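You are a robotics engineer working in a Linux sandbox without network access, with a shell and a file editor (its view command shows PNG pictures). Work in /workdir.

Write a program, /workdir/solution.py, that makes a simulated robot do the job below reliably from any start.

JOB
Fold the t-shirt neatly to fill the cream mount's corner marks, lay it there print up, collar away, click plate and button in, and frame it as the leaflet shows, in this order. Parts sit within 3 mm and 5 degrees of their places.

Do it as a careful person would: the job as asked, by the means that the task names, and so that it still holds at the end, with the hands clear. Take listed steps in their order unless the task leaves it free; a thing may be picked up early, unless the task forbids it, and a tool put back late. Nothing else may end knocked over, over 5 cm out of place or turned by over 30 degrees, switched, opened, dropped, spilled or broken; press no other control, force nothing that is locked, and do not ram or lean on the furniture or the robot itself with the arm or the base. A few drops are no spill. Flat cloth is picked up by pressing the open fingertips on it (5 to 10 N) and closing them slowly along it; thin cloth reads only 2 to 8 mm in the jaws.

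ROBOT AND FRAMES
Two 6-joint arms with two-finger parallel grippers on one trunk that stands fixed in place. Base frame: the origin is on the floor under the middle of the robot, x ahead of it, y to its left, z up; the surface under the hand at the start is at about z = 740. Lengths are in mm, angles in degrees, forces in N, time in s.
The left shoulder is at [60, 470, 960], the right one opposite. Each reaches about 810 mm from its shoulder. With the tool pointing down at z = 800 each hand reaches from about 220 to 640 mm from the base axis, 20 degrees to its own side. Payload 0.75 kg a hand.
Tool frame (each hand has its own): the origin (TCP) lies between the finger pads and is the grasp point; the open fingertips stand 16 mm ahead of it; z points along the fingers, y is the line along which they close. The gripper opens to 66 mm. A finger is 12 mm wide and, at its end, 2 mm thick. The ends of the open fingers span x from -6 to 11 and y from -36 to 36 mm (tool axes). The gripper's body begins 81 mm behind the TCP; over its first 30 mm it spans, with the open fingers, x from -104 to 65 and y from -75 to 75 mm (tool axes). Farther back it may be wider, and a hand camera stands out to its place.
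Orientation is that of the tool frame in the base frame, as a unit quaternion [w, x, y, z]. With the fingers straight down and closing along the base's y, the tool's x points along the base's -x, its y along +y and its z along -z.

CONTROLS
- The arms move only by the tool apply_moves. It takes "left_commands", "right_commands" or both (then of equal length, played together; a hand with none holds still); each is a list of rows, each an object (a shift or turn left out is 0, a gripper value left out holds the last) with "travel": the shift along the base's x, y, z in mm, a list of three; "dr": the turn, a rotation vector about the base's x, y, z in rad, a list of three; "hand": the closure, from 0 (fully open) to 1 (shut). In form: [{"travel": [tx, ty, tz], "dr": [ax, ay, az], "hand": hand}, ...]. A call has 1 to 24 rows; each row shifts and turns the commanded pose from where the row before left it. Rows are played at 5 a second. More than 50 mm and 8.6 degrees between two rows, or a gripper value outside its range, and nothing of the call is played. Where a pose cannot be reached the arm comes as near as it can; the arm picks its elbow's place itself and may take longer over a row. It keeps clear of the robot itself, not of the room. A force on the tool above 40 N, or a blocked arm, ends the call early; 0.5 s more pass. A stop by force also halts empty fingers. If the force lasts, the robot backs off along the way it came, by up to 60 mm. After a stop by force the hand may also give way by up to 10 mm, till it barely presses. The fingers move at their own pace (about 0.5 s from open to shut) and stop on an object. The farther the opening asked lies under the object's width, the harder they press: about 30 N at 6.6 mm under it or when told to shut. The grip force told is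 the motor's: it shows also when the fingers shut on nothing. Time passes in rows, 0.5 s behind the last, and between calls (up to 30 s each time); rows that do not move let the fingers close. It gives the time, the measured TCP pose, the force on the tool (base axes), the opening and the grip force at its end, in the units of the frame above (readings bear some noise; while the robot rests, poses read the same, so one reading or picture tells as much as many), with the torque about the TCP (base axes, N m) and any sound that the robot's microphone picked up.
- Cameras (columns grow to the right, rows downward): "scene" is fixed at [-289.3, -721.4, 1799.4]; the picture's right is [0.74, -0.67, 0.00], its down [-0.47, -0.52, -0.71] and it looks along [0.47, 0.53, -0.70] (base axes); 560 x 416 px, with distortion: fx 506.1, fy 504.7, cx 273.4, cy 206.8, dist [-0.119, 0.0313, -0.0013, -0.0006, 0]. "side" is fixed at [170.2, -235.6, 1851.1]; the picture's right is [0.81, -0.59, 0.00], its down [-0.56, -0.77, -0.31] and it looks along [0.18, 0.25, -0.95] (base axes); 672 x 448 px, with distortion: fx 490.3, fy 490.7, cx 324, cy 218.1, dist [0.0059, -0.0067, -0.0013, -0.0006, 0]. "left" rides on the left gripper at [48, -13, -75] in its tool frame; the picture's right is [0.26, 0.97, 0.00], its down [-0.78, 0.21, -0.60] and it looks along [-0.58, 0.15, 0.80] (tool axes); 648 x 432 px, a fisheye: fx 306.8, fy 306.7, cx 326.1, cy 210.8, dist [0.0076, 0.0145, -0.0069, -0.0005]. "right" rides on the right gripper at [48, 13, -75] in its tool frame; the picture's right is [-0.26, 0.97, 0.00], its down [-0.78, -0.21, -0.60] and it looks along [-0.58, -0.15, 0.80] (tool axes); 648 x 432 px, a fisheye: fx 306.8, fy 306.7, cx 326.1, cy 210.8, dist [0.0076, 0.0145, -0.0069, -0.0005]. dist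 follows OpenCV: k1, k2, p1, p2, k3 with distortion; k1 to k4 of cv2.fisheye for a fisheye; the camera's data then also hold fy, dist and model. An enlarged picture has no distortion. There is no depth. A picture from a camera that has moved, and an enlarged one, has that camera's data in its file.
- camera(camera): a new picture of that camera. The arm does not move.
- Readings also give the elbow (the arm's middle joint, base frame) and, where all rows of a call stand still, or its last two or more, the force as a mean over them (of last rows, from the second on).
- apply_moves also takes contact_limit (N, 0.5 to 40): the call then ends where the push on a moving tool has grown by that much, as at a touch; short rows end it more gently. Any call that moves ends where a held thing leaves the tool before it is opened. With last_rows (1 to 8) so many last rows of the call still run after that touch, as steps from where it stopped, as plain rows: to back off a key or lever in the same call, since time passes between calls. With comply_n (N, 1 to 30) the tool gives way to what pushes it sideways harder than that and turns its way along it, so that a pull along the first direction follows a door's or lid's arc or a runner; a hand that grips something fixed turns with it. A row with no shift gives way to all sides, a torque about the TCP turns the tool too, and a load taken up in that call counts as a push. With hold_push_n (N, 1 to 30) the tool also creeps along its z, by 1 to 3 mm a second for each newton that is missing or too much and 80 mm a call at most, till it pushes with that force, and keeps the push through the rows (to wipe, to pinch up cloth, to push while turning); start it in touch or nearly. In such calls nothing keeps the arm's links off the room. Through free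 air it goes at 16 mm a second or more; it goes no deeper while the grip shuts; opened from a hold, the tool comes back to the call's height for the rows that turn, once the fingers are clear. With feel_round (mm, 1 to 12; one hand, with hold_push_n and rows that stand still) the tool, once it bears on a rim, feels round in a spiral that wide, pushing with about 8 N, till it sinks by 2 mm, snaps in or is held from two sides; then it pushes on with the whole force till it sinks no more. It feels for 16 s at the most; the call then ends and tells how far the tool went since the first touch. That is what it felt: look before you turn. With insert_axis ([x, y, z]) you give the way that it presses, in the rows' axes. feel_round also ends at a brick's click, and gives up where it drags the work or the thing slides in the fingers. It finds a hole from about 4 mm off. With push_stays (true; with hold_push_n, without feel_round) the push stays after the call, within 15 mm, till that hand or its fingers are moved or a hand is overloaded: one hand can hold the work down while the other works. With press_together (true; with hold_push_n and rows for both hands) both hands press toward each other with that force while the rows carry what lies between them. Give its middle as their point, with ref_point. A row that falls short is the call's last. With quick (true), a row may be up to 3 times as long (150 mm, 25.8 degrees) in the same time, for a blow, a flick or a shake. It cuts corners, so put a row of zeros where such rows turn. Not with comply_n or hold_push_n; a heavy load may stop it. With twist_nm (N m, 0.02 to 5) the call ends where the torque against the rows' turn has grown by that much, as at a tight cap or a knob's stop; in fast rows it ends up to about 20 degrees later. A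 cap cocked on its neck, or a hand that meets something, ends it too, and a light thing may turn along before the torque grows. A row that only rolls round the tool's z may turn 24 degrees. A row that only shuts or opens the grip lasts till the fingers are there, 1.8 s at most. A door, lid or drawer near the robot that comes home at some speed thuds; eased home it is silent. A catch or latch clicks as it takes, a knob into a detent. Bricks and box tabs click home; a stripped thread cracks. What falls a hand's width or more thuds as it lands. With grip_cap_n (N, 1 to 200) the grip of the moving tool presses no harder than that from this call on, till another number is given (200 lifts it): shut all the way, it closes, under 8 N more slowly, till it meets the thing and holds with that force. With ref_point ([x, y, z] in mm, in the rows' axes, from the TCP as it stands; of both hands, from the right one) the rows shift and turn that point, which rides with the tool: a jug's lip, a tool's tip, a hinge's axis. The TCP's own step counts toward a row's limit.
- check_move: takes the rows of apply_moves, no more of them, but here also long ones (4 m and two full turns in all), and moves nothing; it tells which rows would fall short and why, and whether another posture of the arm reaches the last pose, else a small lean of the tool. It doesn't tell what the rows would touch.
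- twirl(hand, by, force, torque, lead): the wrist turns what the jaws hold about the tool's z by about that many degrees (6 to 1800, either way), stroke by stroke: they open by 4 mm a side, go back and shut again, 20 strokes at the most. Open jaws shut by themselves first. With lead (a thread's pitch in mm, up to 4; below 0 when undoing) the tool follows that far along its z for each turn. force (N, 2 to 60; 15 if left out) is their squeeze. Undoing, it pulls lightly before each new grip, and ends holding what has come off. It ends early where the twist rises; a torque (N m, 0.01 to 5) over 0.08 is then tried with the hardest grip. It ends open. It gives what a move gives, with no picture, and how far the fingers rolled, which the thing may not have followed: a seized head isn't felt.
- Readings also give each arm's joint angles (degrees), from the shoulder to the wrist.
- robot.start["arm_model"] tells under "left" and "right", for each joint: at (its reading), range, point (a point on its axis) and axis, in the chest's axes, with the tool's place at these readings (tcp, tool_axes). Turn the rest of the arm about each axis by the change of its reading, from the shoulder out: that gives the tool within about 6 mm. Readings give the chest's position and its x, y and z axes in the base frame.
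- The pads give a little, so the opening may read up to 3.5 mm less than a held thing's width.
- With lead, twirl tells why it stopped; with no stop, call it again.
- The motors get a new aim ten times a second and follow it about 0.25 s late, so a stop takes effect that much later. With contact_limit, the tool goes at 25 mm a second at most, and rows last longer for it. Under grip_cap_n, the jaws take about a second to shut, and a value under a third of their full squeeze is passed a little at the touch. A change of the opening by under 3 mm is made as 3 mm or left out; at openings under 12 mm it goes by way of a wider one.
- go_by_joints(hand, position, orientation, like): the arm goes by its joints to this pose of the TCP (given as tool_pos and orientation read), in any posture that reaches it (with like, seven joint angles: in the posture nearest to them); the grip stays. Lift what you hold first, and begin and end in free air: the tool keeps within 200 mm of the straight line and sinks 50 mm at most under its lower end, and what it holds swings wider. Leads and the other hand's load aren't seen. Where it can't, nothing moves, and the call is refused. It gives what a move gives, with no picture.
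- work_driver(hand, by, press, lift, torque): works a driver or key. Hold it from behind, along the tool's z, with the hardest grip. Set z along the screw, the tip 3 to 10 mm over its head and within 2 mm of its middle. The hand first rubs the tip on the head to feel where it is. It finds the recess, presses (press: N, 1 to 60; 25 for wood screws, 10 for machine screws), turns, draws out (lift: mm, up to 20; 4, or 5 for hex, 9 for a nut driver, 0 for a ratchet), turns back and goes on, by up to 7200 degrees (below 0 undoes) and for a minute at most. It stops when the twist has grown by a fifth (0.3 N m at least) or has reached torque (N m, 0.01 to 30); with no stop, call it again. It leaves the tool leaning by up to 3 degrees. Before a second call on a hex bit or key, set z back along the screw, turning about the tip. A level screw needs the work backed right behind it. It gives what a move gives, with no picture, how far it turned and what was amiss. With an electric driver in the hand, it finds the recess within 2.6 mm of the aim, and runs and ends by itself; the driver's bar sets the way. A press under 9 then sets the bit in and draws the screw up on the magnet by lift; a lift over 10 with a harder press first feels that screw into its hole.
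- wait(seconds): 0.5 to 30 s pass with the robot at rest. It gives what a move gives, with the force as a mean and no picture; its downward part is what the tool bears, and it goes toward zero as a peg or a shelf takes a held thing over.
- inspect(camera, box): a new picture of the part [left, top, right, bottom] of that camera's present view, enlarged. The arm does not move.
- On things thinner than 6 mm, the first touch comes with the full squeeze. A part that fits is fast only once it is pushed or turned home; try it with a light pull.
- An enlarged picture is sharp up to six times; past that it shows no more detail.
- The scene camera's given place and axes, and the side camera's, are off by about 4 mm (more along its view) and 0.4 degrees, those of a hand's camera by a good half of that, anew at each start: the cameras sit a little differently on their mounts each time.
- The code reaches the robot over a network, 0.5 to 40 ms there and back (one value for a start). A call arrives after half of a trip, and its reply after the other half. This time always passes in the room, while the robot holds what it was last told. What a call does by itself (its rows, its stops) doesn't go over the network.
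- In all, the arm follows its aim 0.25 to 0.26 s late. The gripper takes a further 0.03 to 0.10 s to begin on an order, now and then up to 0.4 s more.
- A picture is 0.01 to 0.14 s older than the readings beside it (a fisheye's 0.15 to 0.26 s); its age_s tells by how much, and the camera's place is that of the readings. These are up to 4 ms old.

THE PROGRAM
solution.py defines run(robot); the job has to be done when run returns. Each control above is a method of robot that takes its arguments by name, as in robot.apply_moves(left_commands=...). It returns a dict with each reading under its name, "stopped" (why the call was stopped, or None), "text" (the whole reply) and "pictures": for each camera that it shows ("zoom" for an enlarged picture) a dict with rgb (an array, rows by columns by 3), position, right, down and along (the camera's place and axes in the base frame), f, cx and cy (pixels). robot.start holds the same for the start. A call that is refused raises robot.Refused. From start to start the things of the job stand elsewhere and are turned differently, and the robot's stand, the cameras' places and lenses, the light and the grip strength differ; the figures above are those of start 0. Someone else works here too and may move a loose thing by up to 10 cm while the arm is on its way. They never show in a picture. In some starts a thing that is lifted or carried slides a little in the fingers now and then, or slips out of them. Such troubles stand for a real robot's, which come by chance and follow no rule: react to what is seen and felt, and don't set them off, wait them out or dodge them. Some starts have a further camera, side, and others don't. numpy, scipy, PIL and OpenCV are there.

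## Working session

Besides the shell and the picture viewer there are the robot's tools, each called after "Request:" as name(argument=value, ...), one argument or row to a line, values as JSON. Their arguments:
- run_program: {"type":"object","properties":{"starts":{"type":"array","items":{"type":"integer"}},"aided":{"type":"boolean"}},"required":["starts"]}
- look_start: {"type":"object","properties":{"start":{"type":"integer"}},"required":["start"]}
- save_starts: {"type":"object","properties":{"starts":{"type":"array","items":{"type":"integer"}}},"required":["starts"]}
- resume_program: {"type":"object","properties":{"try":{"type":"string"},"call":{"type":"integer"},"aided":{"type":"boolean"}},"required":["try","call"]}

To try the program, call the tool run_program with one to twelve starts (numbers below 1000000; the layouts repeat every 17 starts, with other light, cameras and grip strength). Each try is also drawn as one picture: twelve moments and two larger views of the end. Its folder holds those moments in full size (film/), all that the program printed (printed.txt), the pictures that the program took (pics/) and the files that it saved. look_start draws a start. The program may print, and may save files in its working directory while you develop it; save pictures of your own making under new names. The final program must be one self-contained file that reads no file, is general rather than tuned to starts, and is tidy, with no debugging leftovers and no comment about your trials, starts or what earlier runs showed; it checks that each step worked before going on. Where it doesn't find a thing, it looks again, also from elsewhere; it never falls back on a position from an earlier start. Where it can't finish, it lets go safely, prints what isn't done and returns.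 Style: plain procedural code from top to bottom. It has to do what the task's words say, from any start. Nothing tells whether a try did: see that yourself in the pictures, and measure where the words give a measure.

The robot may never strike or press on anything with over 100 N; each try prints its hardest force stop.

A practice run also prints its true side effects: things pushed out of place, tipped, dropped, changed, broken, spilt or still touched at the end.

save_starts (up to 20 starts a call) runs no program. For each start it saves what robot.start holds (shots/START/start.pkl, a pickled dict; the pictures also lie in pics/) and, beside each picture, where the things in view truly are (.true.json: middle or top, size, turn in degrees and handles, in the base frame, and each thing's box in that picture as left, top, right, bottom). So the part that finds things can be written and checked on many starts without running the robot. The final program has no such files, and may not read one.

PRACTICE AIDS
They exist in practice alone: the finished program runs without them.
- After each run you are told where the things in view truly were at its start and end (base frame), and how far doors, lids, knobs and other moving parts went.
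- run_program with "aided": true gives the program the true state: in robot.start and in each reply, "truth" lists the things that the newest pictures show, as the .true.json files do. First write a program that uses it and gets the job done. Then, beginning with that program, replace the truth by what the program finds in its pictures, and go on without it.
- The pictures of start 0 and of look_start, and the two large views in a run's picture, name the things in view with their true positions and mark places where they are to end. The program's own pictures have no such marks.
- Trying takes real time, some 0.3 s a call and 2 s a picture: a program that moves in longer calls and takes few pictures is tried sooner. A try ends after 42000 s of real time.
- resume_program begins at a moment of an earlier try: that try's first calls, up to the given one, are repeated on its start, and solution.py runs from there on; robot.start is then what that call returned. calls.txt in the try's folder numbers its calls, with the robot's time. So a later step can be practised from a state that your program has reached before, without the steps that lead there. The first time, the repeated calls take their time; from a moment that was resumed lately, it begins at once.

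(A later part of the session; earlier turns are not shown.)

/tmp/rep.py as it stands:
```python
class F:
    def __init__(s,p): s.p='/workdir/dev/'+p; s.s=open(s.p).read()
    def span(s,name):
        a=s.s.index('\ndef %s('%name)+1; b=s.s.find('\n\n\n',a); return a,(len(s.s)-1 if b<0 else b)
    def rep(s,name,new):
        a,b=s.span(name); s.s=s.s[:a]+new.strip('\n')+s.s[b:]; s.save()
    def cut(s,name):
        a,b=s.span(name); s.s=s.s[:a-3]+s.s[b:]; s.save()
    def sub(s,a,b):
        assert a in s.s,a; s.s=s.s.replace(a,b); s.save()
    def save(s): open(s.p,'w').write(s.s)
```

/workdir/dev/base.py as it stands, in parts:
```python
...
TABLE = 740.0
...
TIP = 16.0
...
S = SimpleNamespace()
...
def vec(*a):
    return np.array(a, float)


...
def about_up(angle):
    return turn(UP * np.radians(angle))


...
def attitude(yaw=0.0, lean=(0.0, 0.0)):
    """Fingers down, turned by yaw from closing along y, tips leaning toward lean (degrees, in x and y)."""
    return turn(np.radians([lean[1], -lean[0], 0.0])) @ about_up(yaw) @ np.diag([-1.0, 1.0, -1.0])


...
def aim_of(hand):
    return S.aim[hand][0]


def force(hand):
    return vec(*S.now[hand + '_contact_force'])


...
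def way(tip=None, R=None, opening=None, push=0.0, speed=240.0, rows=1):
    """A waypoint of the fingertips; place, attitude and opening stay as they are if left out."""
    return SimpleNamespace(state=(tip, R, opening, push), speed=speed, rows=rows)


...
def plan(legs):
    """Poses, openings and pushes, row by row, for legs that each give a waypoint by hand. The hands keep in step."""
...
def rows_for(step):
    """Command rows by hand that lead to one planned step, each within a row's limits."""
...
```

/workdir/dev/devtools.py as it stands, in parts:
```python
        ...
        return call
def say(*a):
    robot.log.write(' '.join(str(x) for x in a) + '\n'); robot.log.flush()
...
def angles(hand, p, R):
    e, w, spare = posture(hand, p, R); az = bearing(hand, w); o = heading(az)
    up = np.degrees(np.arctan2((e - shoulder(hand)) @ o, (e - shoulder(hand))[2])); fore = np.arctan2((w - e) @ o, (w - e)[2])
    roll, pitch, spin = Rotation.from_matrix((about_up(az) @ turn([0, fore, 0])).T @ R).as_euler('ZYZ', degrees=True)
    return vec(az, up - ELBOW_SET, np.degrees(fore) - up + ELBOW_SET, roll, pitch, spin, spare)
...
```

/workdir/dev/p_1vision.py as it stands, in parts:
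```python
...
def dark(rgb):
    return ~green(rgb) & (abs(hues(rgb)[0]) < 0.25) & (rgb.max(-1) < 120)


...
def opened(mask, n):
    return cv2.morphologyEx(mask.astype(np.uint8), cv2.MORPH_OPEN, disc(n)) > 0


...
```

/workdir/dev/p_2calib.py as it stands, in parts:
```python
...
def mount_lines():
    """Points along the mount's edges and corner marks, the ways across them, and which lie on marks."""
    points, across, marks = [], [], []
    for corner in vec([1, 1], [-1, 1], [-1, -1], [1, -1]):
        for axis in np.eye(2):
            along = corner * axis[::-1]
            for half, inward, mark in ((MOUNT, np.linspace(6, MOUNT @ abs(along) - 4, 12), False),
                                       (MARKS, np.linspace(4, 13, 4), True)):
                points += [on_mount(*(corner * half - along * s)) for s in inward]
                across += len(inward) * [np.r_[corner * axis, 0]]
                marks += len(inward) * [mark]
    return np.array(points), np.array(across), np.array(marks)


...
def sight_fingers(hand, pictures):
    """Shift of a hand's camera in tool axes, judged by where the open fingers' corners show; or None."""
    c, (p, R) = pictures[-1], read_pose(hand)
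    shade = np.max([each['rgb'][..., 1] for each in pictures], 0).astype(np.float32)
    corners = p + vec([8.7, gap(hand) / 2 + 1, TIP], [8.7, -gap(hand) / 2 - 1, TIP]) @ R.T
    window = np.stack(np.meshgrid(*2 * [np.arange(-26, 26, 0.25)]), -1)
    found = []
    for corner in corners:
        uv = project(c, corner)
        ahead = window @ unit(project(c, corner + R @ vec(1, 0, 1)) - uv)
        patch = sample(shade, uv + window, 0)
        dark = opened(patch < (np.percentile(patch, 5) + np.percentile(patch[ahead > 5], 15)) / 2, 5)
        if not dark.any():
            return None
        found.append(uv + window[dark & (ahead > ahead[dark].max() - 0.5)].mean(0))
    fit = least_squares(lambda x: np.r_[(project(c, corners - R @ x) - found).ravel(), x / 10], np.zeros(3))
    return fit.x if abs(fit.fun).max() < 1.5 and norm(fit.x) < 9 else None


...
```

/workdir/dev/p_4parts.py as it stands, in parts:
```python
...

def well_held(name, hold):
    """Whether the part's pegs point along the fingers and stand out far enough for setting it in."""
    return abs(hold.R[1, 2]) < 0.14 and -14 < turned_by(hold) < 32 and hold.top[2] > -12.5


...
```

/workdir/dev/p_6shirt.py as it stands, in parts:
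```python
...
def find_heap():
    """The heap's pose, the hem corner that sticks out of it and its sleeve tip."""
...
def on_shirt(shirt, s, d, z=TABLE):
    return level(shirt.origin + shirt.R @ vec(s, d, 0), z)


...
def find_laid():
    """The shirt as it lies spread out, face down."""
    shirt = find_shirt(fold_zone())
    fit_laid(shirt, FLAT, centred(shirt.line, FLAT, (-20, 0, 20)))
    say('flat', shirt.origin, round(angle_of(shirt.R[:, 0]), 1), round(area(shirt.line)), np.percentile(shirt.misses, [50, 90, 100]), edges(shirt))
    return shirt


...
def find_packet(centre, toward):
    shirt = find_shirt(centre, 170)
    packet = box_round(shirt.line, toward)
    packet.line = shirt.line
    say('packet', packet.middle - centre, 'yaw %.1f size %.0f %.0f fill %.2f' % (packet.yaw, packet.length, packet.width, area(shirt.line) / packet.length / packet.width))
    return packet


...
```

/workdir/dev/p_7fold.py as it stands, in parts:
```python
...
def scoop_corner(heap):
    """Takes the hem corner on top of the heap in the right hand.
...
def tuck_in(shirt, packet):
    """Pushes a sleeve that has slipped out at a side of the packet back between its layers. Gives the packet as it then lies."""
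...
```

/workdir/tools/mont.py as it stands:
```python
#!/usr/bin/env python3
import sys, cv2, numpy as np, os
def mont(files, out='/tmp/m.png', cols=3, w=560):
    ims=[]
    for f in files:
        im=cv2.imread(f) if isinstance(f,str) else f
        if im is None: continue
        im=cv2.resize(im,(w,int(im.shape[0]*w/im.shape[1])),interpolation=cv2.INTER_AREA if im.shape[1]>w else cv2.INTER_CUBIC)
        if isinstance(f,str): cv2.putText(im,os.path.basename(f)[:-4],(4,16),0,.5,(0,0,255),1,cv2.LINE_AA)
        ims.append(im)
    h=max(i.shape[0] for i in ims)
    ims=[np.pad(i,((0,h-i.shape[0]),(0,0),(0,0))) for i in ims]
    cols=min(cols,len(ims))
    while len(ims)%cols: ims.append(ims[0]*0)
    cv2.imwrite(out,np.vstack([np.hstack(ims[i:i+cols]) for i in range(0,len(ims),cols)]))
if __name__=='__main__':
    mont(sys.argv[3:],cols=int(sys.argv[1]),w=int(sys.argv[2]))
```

```bash
cd /workdir; cat > /tmp/e.py <<'EOF'
exec(open('/workdir/tools/rep.py').read())
f=F('base.py'); f.cut('force')
f=F('devtools.py'); f.sub("def say(*a):","def force(hand): return vec(*S.now[hand + '_contact_force'])\ndef say(*a):")
f=F('p_2calib.py')
f.sub("along = corner * axis[::-1]","lengthwise = corner * axis[::-1]"); f.sub("MOUNT @ abs(along)","MOUNT @ abs(lengthwise)"); f.sub("corner * half - along * s","corner * half - lengthwise * s")
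f.sub("dark = opened(patch","finger = opened(patch"); f.sub("if not dark.any()","if not finger.any()"); f.sub("window[dark & (ahead > ahead[dark].max()","window[finger & (ahead > ahead[finger].max()")
f=F('p_4parts.py'); f.sub("well_held(name, hold)","well_held(hold)")
EOF
python3 /tmp/e.py; tools/t; cat > /tmp/a.py <<'EOF'
exec(open('/workdir/dev/an.py').read())
def say(*a): pass
run='072_start510'
def load(run,n):
    vars(S).update(pickle.load(open('/workdir/runs/%s/state/%d.pkl'%(run,n),'rb')))
load(run,101)
print(aim_of('left'))
for st in plan([{'left':way(vec(291,-115,830),attitude(0))}]):
    tip,R=st['left'][:2]; print(tip.round(),angles('left',tip-TIP*R[:,2],R).round(),len(rows_for(st)))
class Fake:
    def __init__(s,pic): s.pic=pic
    def apply_moves(s,**k): return {'text':'','stopped':None}
    def wait(s,**k): return {'text':'','stopped':None}
    def camera(s,camera): return {'pictures':{camera:s.pic}}
    def inspect(s,camera,box): return {'pictures':{'zoom':s.pic}}
def raw(run,n):
    d=pickle.load(open(f'/workdir/runs/{run}/shots/{n}.pkl','rb')); c=d['cam']; c['rgb']=np.ascontiguousarray(cv2.imdecode(c['rgb'],1)[:,:,::-1]); return c
load(run,285); robot=Fake(raw(run,285))
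_go=go
def go(h,*w,**k):
    print('go',h,[None if x.state[0] is None else x.state[0].round(1).tolist() for x in w]); return _go(h,*w,**k)
sh=SimpleNamespace(origin=vec(255,-3,745),R=about_up(3))
p=tuck_in(sh,find_packet(on_shirt(sh,85,0,TABLE+9),0)); print(p.width)
print('--- occluded'); run='072_start501'; load(run,189); robot=Fake(raw(run,189)); print(np.percentile(find_laid().misses,90))
print('--- scoop'); load('072_start507',148); robot=Fake(raw('072_start507',148)); scoop_corner(find_heap())
EOF
python3 /tmp/a.py
```

```text
1993 lines; longest 145
[ 70. 910. 950.]
[ 80. 863. 945.] [87.  9. 98. -0. 73. 28.] 2
[ 90. 817. 939.] [ 85.   1. 109.   0.  70.  29.] 1
[100. 770. 934.] [ 82.  -6. 119.  -0.  67.  29.] 1
[110. 724. 928.] [ 79. -14. 128.  -0.  66.  28.] 1
[120. 677. 923.] [ 74. -22. 136.  -0.  66.  26.] 1
[136. 644. 917.] [ 66. -27. 141.   0.  66.  21.] 1
[170. 625. 912.] [ 55. -27. 142.   0.  65.  13.] 1
[212. 583. 906.] [ 37. -26. 143.   0.  64.  -3.] 2
[246. 508. 901.] [ 12. -26. 143.   0.  62. -25.] 2
[245. 427. 895.] [-13. -25. 144.   0.  61. -47.] 2
[223. 372. 890.] [-31. -24. 145.   0.  59. -62.] 2
[200. 342. 885.] [-42. -23. 145.  -0.  58. -70.] 1
[201. 304. 879.] [-50. -17. 141.   0.  56. -75.] 1
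[211. 258. 874.] [-55.  -8. 134.   0.  54. -77.] 1
[221. 211. 868.] [-58.   0. 126.   0.  54. -78.] 1
[231. 165. 863.] [-61.   8. 116.  -0.  56. -78.] 1
[241. 118. 857.] [-63.  16. 106.   0.  58. -77.] 1
[251.  71. 852.] [-64.  24.  94.   0.  62. -76.] 1
[261.  25. 846.] [-66.  33.  80.   0.  67. -74.] 1
[271. -22. 841.] [-67.  43.  64.   0.  74. -72.] 1
[281. -68. 835.] [-68.  56.  38.   0.  85. -70.] 1
[ 291. -115.  830.] [-68.  59.  35.   0.  75. -68.] 2
go right [[313.9, -118.6, 816.2], [313.9, -118.6, 760.2]]
go right [[313.9, -118.6, 746.2], [310.7, -58.9, 748.2], None, [313.9, -118.6, 756.2]]
go right [[313.9, -118.6, 816.2], [313.9, -118.6, 760.2]]
go right [[313.9, -118.6, 746.2], [310.7, -58.9, 748.2], None, [313.9, -118.6, 756.2]]
go right [[313.9, -118.6, 816.2], [313.9, -118.6, 760.2]]
go right [[313.9, -118.6, 746.2], [310.7, -58.9, 748.2], None, [313.9, -118.6, 756.2]]
180.58690336289305
--- occluded
go left [[326.1, 85.9, 1100.0], None]
46.598544527570496
--- scoop
go right [[606.6, -20.5, 836.0], [589.7, -9.7, 801.0]]
go right [[589.7, -9.7, 766.0], [584.6, -6.5, 766.0], None, None]
go right [None, [602.3, -17.8, 776.0]]
go right [[608.6, -21.8, 839.6], [591.7, -11.0, 804.6]]
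go right [[591.7, -11.0, 769.6], [586.7, -7.8, 769.6], None, None]
go right [None, [604.4, -19.1, 779.6]]
go right [[610.6, -23.0, 843.2], [593.7, -12.3, 808.2]]
go right [[593.7, -12.3, 773.2], [588.7, -9.1, 773.2], None, None]
go right [None, [606.4, -20.4, 783.2]]
go right [[612.6, -24.3, 846.8], [595.8, -13.6, 811.8]]
go right [[595.8, -13.6, 776.8], [590.7, -10.4, 776.8], None, None]
go right [None, [608.4, -21.6, 786.8]]
```

```bash
cd /workdir; mkdir -p old/dev13; cp dev/*.py dev/*.txt old/dev13/; tools/t; python3 -m py_compile solution.py; cp solution.py old/tidy1.py
```

```text
1993 lines; longest 145
```

Request:
run_program(
  starts=[512,513,514,515,516,517,518,524,525,526,527,528],
)

```text
start 512: the program ran to its end; ended at 445 s after 316 calls; force stops 0; side effects: none; picture: runs/073_start512/film.png
truly, at the start (base frame, mm): yellow baby t-shirt middle [536.0, 29.0, 763.0], its own corners (two of the hem, then the upper outer ends) [[577.0, -32.0, 775.0], [430.0, 4.0, 742.0], [546.0, 125.0, 741.0], [601.0, -21.0, 767.0]], the middle of its top edge [589.0, -32.0, 742.0], 25% lying open; open box frame middle [466.0, 253.0, 764.0], turned -93.0 degrees; keepsake plate middle [317.0, -222.0, 748.0], turned 51.0 degrees; keepsake button middle [371.0, -127.0, 748.0], turned -29.0 degrees; peg holder middle [333.0, -352.0, 744.0], turned -90.0 degrees; leaflet middle [777.0, -172.0, 873.0], turned -90.0 degrees
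truly, at the end (base frame, mm): yellow baby t-shirt middle [502.0, -347.0, 763.0], its own corners (two of the hem, then the upper outer ends) [[578.0, -335.0, 767.0], [579.0, -351.0, 762.0], [510.0, -381.0, 763.0], [504.0, -320.0, 757.0]], the middle of its top edge [586.0, -345.0, 765.0], 24% lying open; open box frame middle [510.0, -348.0, 764.0], turned -90.0 degrees; keepsake plate middle [391.0, -347.0, 750.0], turned -90.0 degrees; keepsake button middle [629.0, -347.0, 751.0], turned -65.0 degrees
Done.

start 513: the program ran to its end; ended at 427 s after 289 calls; force stops 0; side effects: none; picture: runs/073_start513/film.png
truly, at the start (base frame, mm): yellow baby t-shirt middle [463.0, 123.0, 763.0], its own corners (two of the hem, then the upper outer ends) [[519.0, 74.0, 775.0], [367.0, 72.0, 742.0], [449.0, 218.0, 741.0], [538.0, 91.0, 767.0]], the middle of its top edge [529.0, 78.0, 742.0], 25% lying open; open box frame middle [541.0, 405.0, 764.0], turned -4.0 degrees; keepsake plate middle [396.0, -79.0, 749.0], turned 90.0 degrees; keepsake button middle [275.0, -337.0, 748.0], turned -88.0 degrees; peg holder middle [283.0, -203.0, 744.0], turned -90.0 degrees
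truly, at the end (base frame, mm): yellow baby t-shirt middle [449.0, -194.0, 764.0], its own corners (two of the hem, then the upper outer ends) [[536.0, -170.0, 760.0], [519.0, -246.0, 765.0], [459.0, -219.0, 760.0], [466.0, -176.0, 757.0]], the middle of its top edge [525.0, -193.0, 758.0], 25% lying open; open box frame middle [461.0, -198.0, 764.0], turned -90.0 degrees; keepsake plate middle [341.0, -198.0, 750.0], turned -90.0 degrees; keepsake button middle [579.0, -198.0, 751.0], turned -164.0 degrees
Done.

start 514: the program ran to its end; ended at 562 s after 404 calls; force stops 0; side effects: none; picture: runs/073_start514/film.png
truly, at the start (base frame, mm): yellow baby t-shirt middle [513.0, -127.0, 763.0], its own corners (two of the hem, then the upper outer ends) [[569.0, -176.0, 775.0], [417.0, -177.0, 742.0], [499.0, -31.0, 741.0], [588.0, -159.0, 767.0]], the middle of its top edge [579.0, -172.0, 742.0], 25% lying open; open box frame middle [529.0, 120.0, 764.0], turned 92.0 degrees; keepsake plate middle [474.0, -260.0, 748.0], turned -100.0 degrees; keepsake button middle [317.0, -188.0, 748.0], turned -140.0 degrees; peg holder middle [333.0, -452.0, 744.0], turned -90.0 degrees; leaflet middle [793.0, -270.0, 873.0], turned -79.0 degrees
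truly, at the end (base frame, mm): yellow baby t-shirt middle [500.0, -441.0, 762.0], its own corners (two of the hem, then the upper outer ends) [[580.0, -430.0, 760.0], [584.0, -451.0, 765.0], [500.0, -469.0, 761.0], [504.0, -415.0, 760.0]], the middle of its top edge [577.0, -443.0, 767.0], 27% lying open; open box frame middle [512.0, -446.0, 764.0], turned 90.0 degrees; keepsake plate middle [391.0, -447.0, 750.0], turned -90.0 degrees; keepsake button middle [629.0, -447.0, 751.0], turned 139.0 degrees; peg holder middle [333.0, -452.0, 744.0], turned -90.0 degrees
Done.

start 515: the program ran to its end; ended at 691 s after 533 calls; force stops 0; side effects: none; picture: runs/073_start515/film.png
truly, at the start (base frame, mm): yellow baby t-shirt middle [470.0, -33.0, 763.0], its own corners (two of the hem, then the upper outer ends) [[535.0, -68.0, 774.0], [391.0, -110.0, 752.0], [435.0, 62.0, 741.0], [553.0, -45.0, 767.0]], the middle of its top edge [545.0, -64.0, 742.0], 26% lying open; open box frame middle [450.0, 294.0, 764.0], turned 5.0 degrees; keepsake plate middle [409.0, -146.0, 747.0], turned -103.0 degrees; keepsake button middle [318.0, -327.0, 748.0], turned 86.0 degrees; peg holder middle [283.0, -303.0, 744.0], turned -90.0 degrees
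truly, at the end (base frame, mm): yellow baby t-shirt middle [450.0, -304.0, 763.0], its own corners (two of the hem, then the upper outer ends) [[538.0, -283.0, 754.0], [505.0, -348.0, 761.0], [440.0, -357.0, 767.0], [449.0, -291.0, 769.0]], the middle of its top edge [531.0, -299.0, 763.0], 25% lying open; open box frame middle [461.0, -299.0, 764.0], turned -90.0 degrees; keepsake plate middle [341.0, -298.0, 750.0], turned -91.0 degrees; keepsake button middle [579.0, -298.0, 751.0], turned -95.0 degrees
Done.

start 516: the program ran to its end; ended at 459 s after 311 calls; force stops 0; side effects: none; picture: runs/073_start516/film.png
truly, at the start (base frame, mm): yellow baby t-shirt middle [481.0, -27.0, 763.0], its own corners (two of the hem, then the upper outer ends) [[542.0, -68.0, 775.0], [392.0, -89.0, 742.0], [454.0, 67.0, 741.0], [559.0, -48.0, 767.0]], the middle of its top edge [552.0, -63.0, 742.0], 25% lying open; open box frame middle [407.0, 307.0, 764.0], turned 6.0 degrees; keepsake plate middle [336.0, -92.0, 748.0], turned -62.0 degrees; keepsake button middle [340.0, -168.0, 748.0], turned 50.0 degrees; peg holder middle [283.0, -303.0, 744.0], turned -90.0 degrees; leaflet middle [706.0, -6.0, 873.0], turned -88.0 degrees
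truly, at the end (base frame, mm): yellow baby t-shirt middle [449.0, -292.0, 762.0], its own corners (two of the hem, then the upper outer ends) [[510.0, -280.0, 764.0], [506.0, -300.0, 759.0], [477.0, -349.0, 758.0], [463.0, -246.0, 759.0]], the middle of its top edge [541.0, -291.0, 751.0], 26% lying open; open box frame middle [461.0, -298.0, 764.0], turned 90.0 degrees; keepsake plate middle [341.0, -298.0, 750.0], turned -90.0 degrees; keepsake button middle [579.0, -298.0, 751.0], turned 22.0 degrees
Done.

start 517: the program ran to its end; ended at 634 s after 523 calls; force stops 0; side effects: none; picture: runs/073_start517/film.png
truly, at the start (base frame, mm): yellow baby t-shirt middle [507.0, -26.0, 763.0], its own corners (two of the hem, then the upper outer ends) [[551.0, -85.0, 775.0], [403.0, -55.0, 742.0], [513.0, 71.0, 741.0], [574.0, -73.0, 767.0]], the middle of its top edge [562.0, -85.0, 742.0], 25% lying open; open box frame middle [484.0, 310.0, 764.0], turned -67.0 degrees; keepsake plate middle [329.0, -140.0, 748.0], turned -120.0 degrees; keepsake button middle [292.0, -430.0, 748.0], turned 155.0 degrees; peg holder middle [283.0, -303.0, 744.0], turned -90.0 degrees
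truly, at the end (base frame, mm): yellow baby t-shirt middle [447.0, -297.0, 762.0], its own corners (two of the hem, then the upper outer ends) [[537.0, -285.0, 761.0], [537.0, -310.0, 765.0], [446.0, -359.0, 760.0], [429.0, -239.0, 758.0]], the middle of its top edge [523.0, -301.0, 755.0], 25% lying open; open box frame middle [461.0, -297.0, 764.0], turned -90.0 degrees; keepsake plate middle [341.0, -298.0, 750.0], turned -90.0 degrees; keepsake button middle [579.0, -298.0, 751.0], turned -137.0 degrees
Not done: set the frame (the frame does not sit round the mount).

start 518: the program ran to its end; ended at 511 s after 364 calls; force stops 0; side effects: none; picture: runs/073_start518/film.png
truly, at the start (base frame, mm): yellow baby t-shirt middle [471.0, -216.0, 763.0], its own corners (two of the hem, then the upper outer ends) [[535.0, -253.0, 774.0], [386.0, -289.0, 745.0], [438.0, -122.0, 741.0], [553.0, -231.0, 767.0]], the middle of its top edge [545.0, -250.0, 742.0], 26% lying open; open box frame middle [428.0, 134.0, 764.0], turned 101.0 degrees; keepsake plate middle [401.0, -323.0, 748.0], turned 39.0 degrees; keepsake button middle [318.0, -117.0, 748.0], turned 48.0 degrees; peg holder middle [283.0, -503.0, 744.0], turned -90.0 degrees; leaflet middle [739.0, -115.0, 873.0], turned -96.0 degrees
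truly, at the end (base frame, mm): yellow baby t-shirt middle [455.0, -491.0, 762.0], its own corners (two of the hem, then the upper outer ends) [[521.0, -478.0, 758.0], [536.0, -508.0, 759.0], [458.0, -518.0, 758.0], [467.0, -459.0, 758.0]], the middle of its top edge [537.0, -497.0, 761.0], 25% lying open; open box frame middle [461.0, -496.0, 764.0], turned 90.0 degrees; keepsake plate middle [341.0, -497.0, 750.0], turned -90.0 degrees; keepsake button middle [579.0, -498.0, 751.0], turned -10.0 degrees; peg holder middle [283.0, -503.0, 744.0], turned -90.0 degrees
Done.

start 524: the program ran to its end; ended at 561 s after 380 calls; force stops 0; side effects: none; picture: runs/073_start524/film.png
truly, at the start (base frame, mm): yellow baby t-shirt middle [555.0, -116.0, 763.0], its own corners (two of the hem, then the upper outer ends) [[609.0, -166.0, 775.0], [458.0, -164.0, 742.0], [543.0, -19.0, 741.0], [629.0, -149.0, 767.0]], the middle of its top edge [620.0, -163.0, 742.0], 25% lying open; open box frame middle [553.0, 200.0, 764.0], turned -2.0 degrees; keepsake plate middle [393.0, -148.0, 748.0], turned 61.0 degrees; keepsake button middle [359.0, -270.0, 748.0], turned 39.0 degrees; peg holder middle [383.0, -403.0, 744.0], turned -90.0 degrees
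truly, at the end (base frame, mm): yellow baby t-shirt middle [550.0, -412.0, 763.0], its own corners (two of the hem, then the upper outer ends) [[605.0, -312.0, 754.0], [637.0, -439.0, 769.0], [521.0, -440.0, 763.0], [563.0, -340.0, 754.0]], the middle of its top edge [617.0, -420.0, 756.0], 28% lying open; open box frame middle [561.0, -397.0, 764.0], turned -90.0 degrees; keepsake plate middle [441.0, -398.0, 750.0], turned -90.0 degrees; keepsake button middle [679.0, -398.0, 751.0], turned 14.0 degrees
Done.

start 525: the program ran to its end; ended at 421 s after 294 calls; force stops 0; side effects: none; picture: runs/073_start525/film.png
truly, at the start (base frame, mm): yellow baby t-shirt middle [501.0, -27.0, 763.0], its own corners (two of the hem, then the upper outer ends) [[560.0, -72.0, 775.0], [409.0, -84.0, 742.0], [480.0, 68.0, 741.0], [579.0, -53.0, 767.0]], the middle of its top edge [571.0, -68.0, 742.0], 25% lying open; open box frame middle [515.0, 319.0, 764.0], turned -91.0 degrees; keepsake plate middle [286.0, -33.0, 748.0], turned -102.0 degrees; keepsake button middle [300.0, -129.0, 748.0], turned 156.0 degrees; peg holder middle [283.0, -303.0, 744.0], turned -90.0 degrees
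truly, at the end (base frame, mm): yellow baby t-shirt middle [451.0, -291.0, 764.0], its own corners (two of the hem, then the upper outer ends) [[531.0, -276.0, 756.0], [536.0, -329.0, 760.0], [445.0, -322.0, 763.0], [453.0, -262.0, 764.0]], the middle of its top edge [532.0, -298.0, 767.0], 25% lying open; open box frame middle [461.0, -296.0, 764.0], turned -90.0 degrees; keepsake plate middle [341.0, -298.0, 750.0], turned -90.0 degrees; keepsake button middle [579.0, -298.0, 751.0], turned 117.0 degrees
Done.

start 526: the program ran to its end; ended at 500 s after 353 calls; force stops 0; side effects: none; picture: runs/073_start526/film.png
truly, at the start (base frame, mm): yellow baby t-shirt middle [513.0, 73.0, 763.0], its own corners (two of the hem, then the upper outer ends) [[569.0, 24.0, 775.0], [417.0, 23.0, 742.0], [499.0, 169.0, 741.0], [588.0, 41.0, 767.0]], the middle of its top edge [579.0, 28.0, 742.0], 25% lying open; open box frame middle [556.0, 330.0, 764.0], turned 105.0 degrees; keepsake plate middle [515.0, -100.0, 748.0], turned 8.0 degrees; keepsake button middle [336.0, -375.0, 748.0], turned 160.0 degrees; peg holder middle [333.0, -252.0, 744.0], turned -90.0 degrees
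truly, at the end (base frame, mm): yellow baby t-shirt middle [499.0, -246.0, 763.0], its own corners (two of the hem, then the upper outer ends) [[581.0, -238.0, 759.0], [576.0, -258.0, 759.0], [511.0, -264.0, 759.0], [502.0, -215.0, 758.0]], the middle of its top edge [576.0, -245.0, 762.0], 24% lying open; open box frame middle [511.0, -247.0, 764.0], turned 90.0 degrees; keepsake plate middle [391.0, -247.0, 750.0], turned -90.0 degrees; keepsake button middle [629.0, -247.0, 751.0], turned -167.0 degrees
Done.

start 527: the program ran to its end; ended at 408 s after 275 calls; force stops 0; side effects: none; picture: runs/073_start527/film.png
truly, at the start (base frame, mm): yellow baby t-shirt middle [451.0, 34.0, 763.0], its own corners (two of the hem, then the upper outer ends) [[493.0, -27.0, 775.0], [345.0, 8.0, 742.0], [461.0, 130.0, 741.0], [516.0, -16.0, 767.0]], the middle of its top edge [504.0, -27.0, 742.0], 25% lying open; open box frame middle [418.0, 362.0, 764.0], turned -8.0 degrees; keepsake plate middle [308.0, -364.0, 749.0], turned -121.0 degrees; keepsake button middle [310.0, -100.0, 748.0], turned 101.0 degrees; peg holder middle [233.0, -253.0, 744.0], turned -90.0 degrees
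truly, at the end (base frame, mm): yellow baby t-shirt middle [401.0, -244.0, 763.0], its own corners (two of the hem, then the upper outer ends) [[482.0, -223.0, 759.0], [480.0, -246.0, 760.0], [412.0, -280.0, 763.0], [388.0, -209.0, 765.0]], the middle of its top edge [481.0, -236.0, 765.0], 25% lying open; open box frame middle [411.0, -243.0, 769.0], turned -90.0 degrees; keepsake plate middle [291.0, -248.0, 750.0], turned -90.0 degrees; keepsake button middle [529.0, -248.0, 751.0], turned 71.0 degrees
Done.

start 528: the program ran to its end; ended at 699 s after 508 calls; force stops 0; side effects: none; picture: runs/073_start528/film.png
truly, at the start (base frame, mm): yellow baby t-shirt middle [513.0, 73.0, 763.0], its own corners (two of the hem, then the upper outer ends) [[569.0, 24.0, 775.0], [417.0, 22.0, 742.0], [499.0, 168.0, 741.0], [588.0, 41.0, 767.0]], the middle of its top edge [579.0, 28.0, 742.0], 25% lying open; open box frame middle [546.0, 376.0, 764.0], turned -80.0 degrees; keepsake plate middle [593.0, -114.0, 748.0], turned -100.0 degrees; keepsake button middle [363.0, -365.0, 748.0], turned 170.0 degrees; peg holder middle [333.0, -253.0, 744.0], turned -90.0 degrees
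truly, at the end (base frame, mm): yellow baby t-shirt middle [496.0, -251.0, 763.0], its own corners (two of the hem, then the upper outer ends) [[589.0, -228.0, 764.0], [570.0, -255.0, 761.0], [502.0, -301.0, 758.0], [504.0, -225.0, 758.0]], the middle of its top edge [574.0, -247.0, 765.0], 26% lying open; open box frame middle [511.0, -247.0, 764.0], turned -90.0 degrees; keepsake plate middle [391.0, -248.0, 750.0], turned -90.0 degrees; keepsake button middle [629.0, -248.0, 751.0], turned 172.0 degrees
Done.
```

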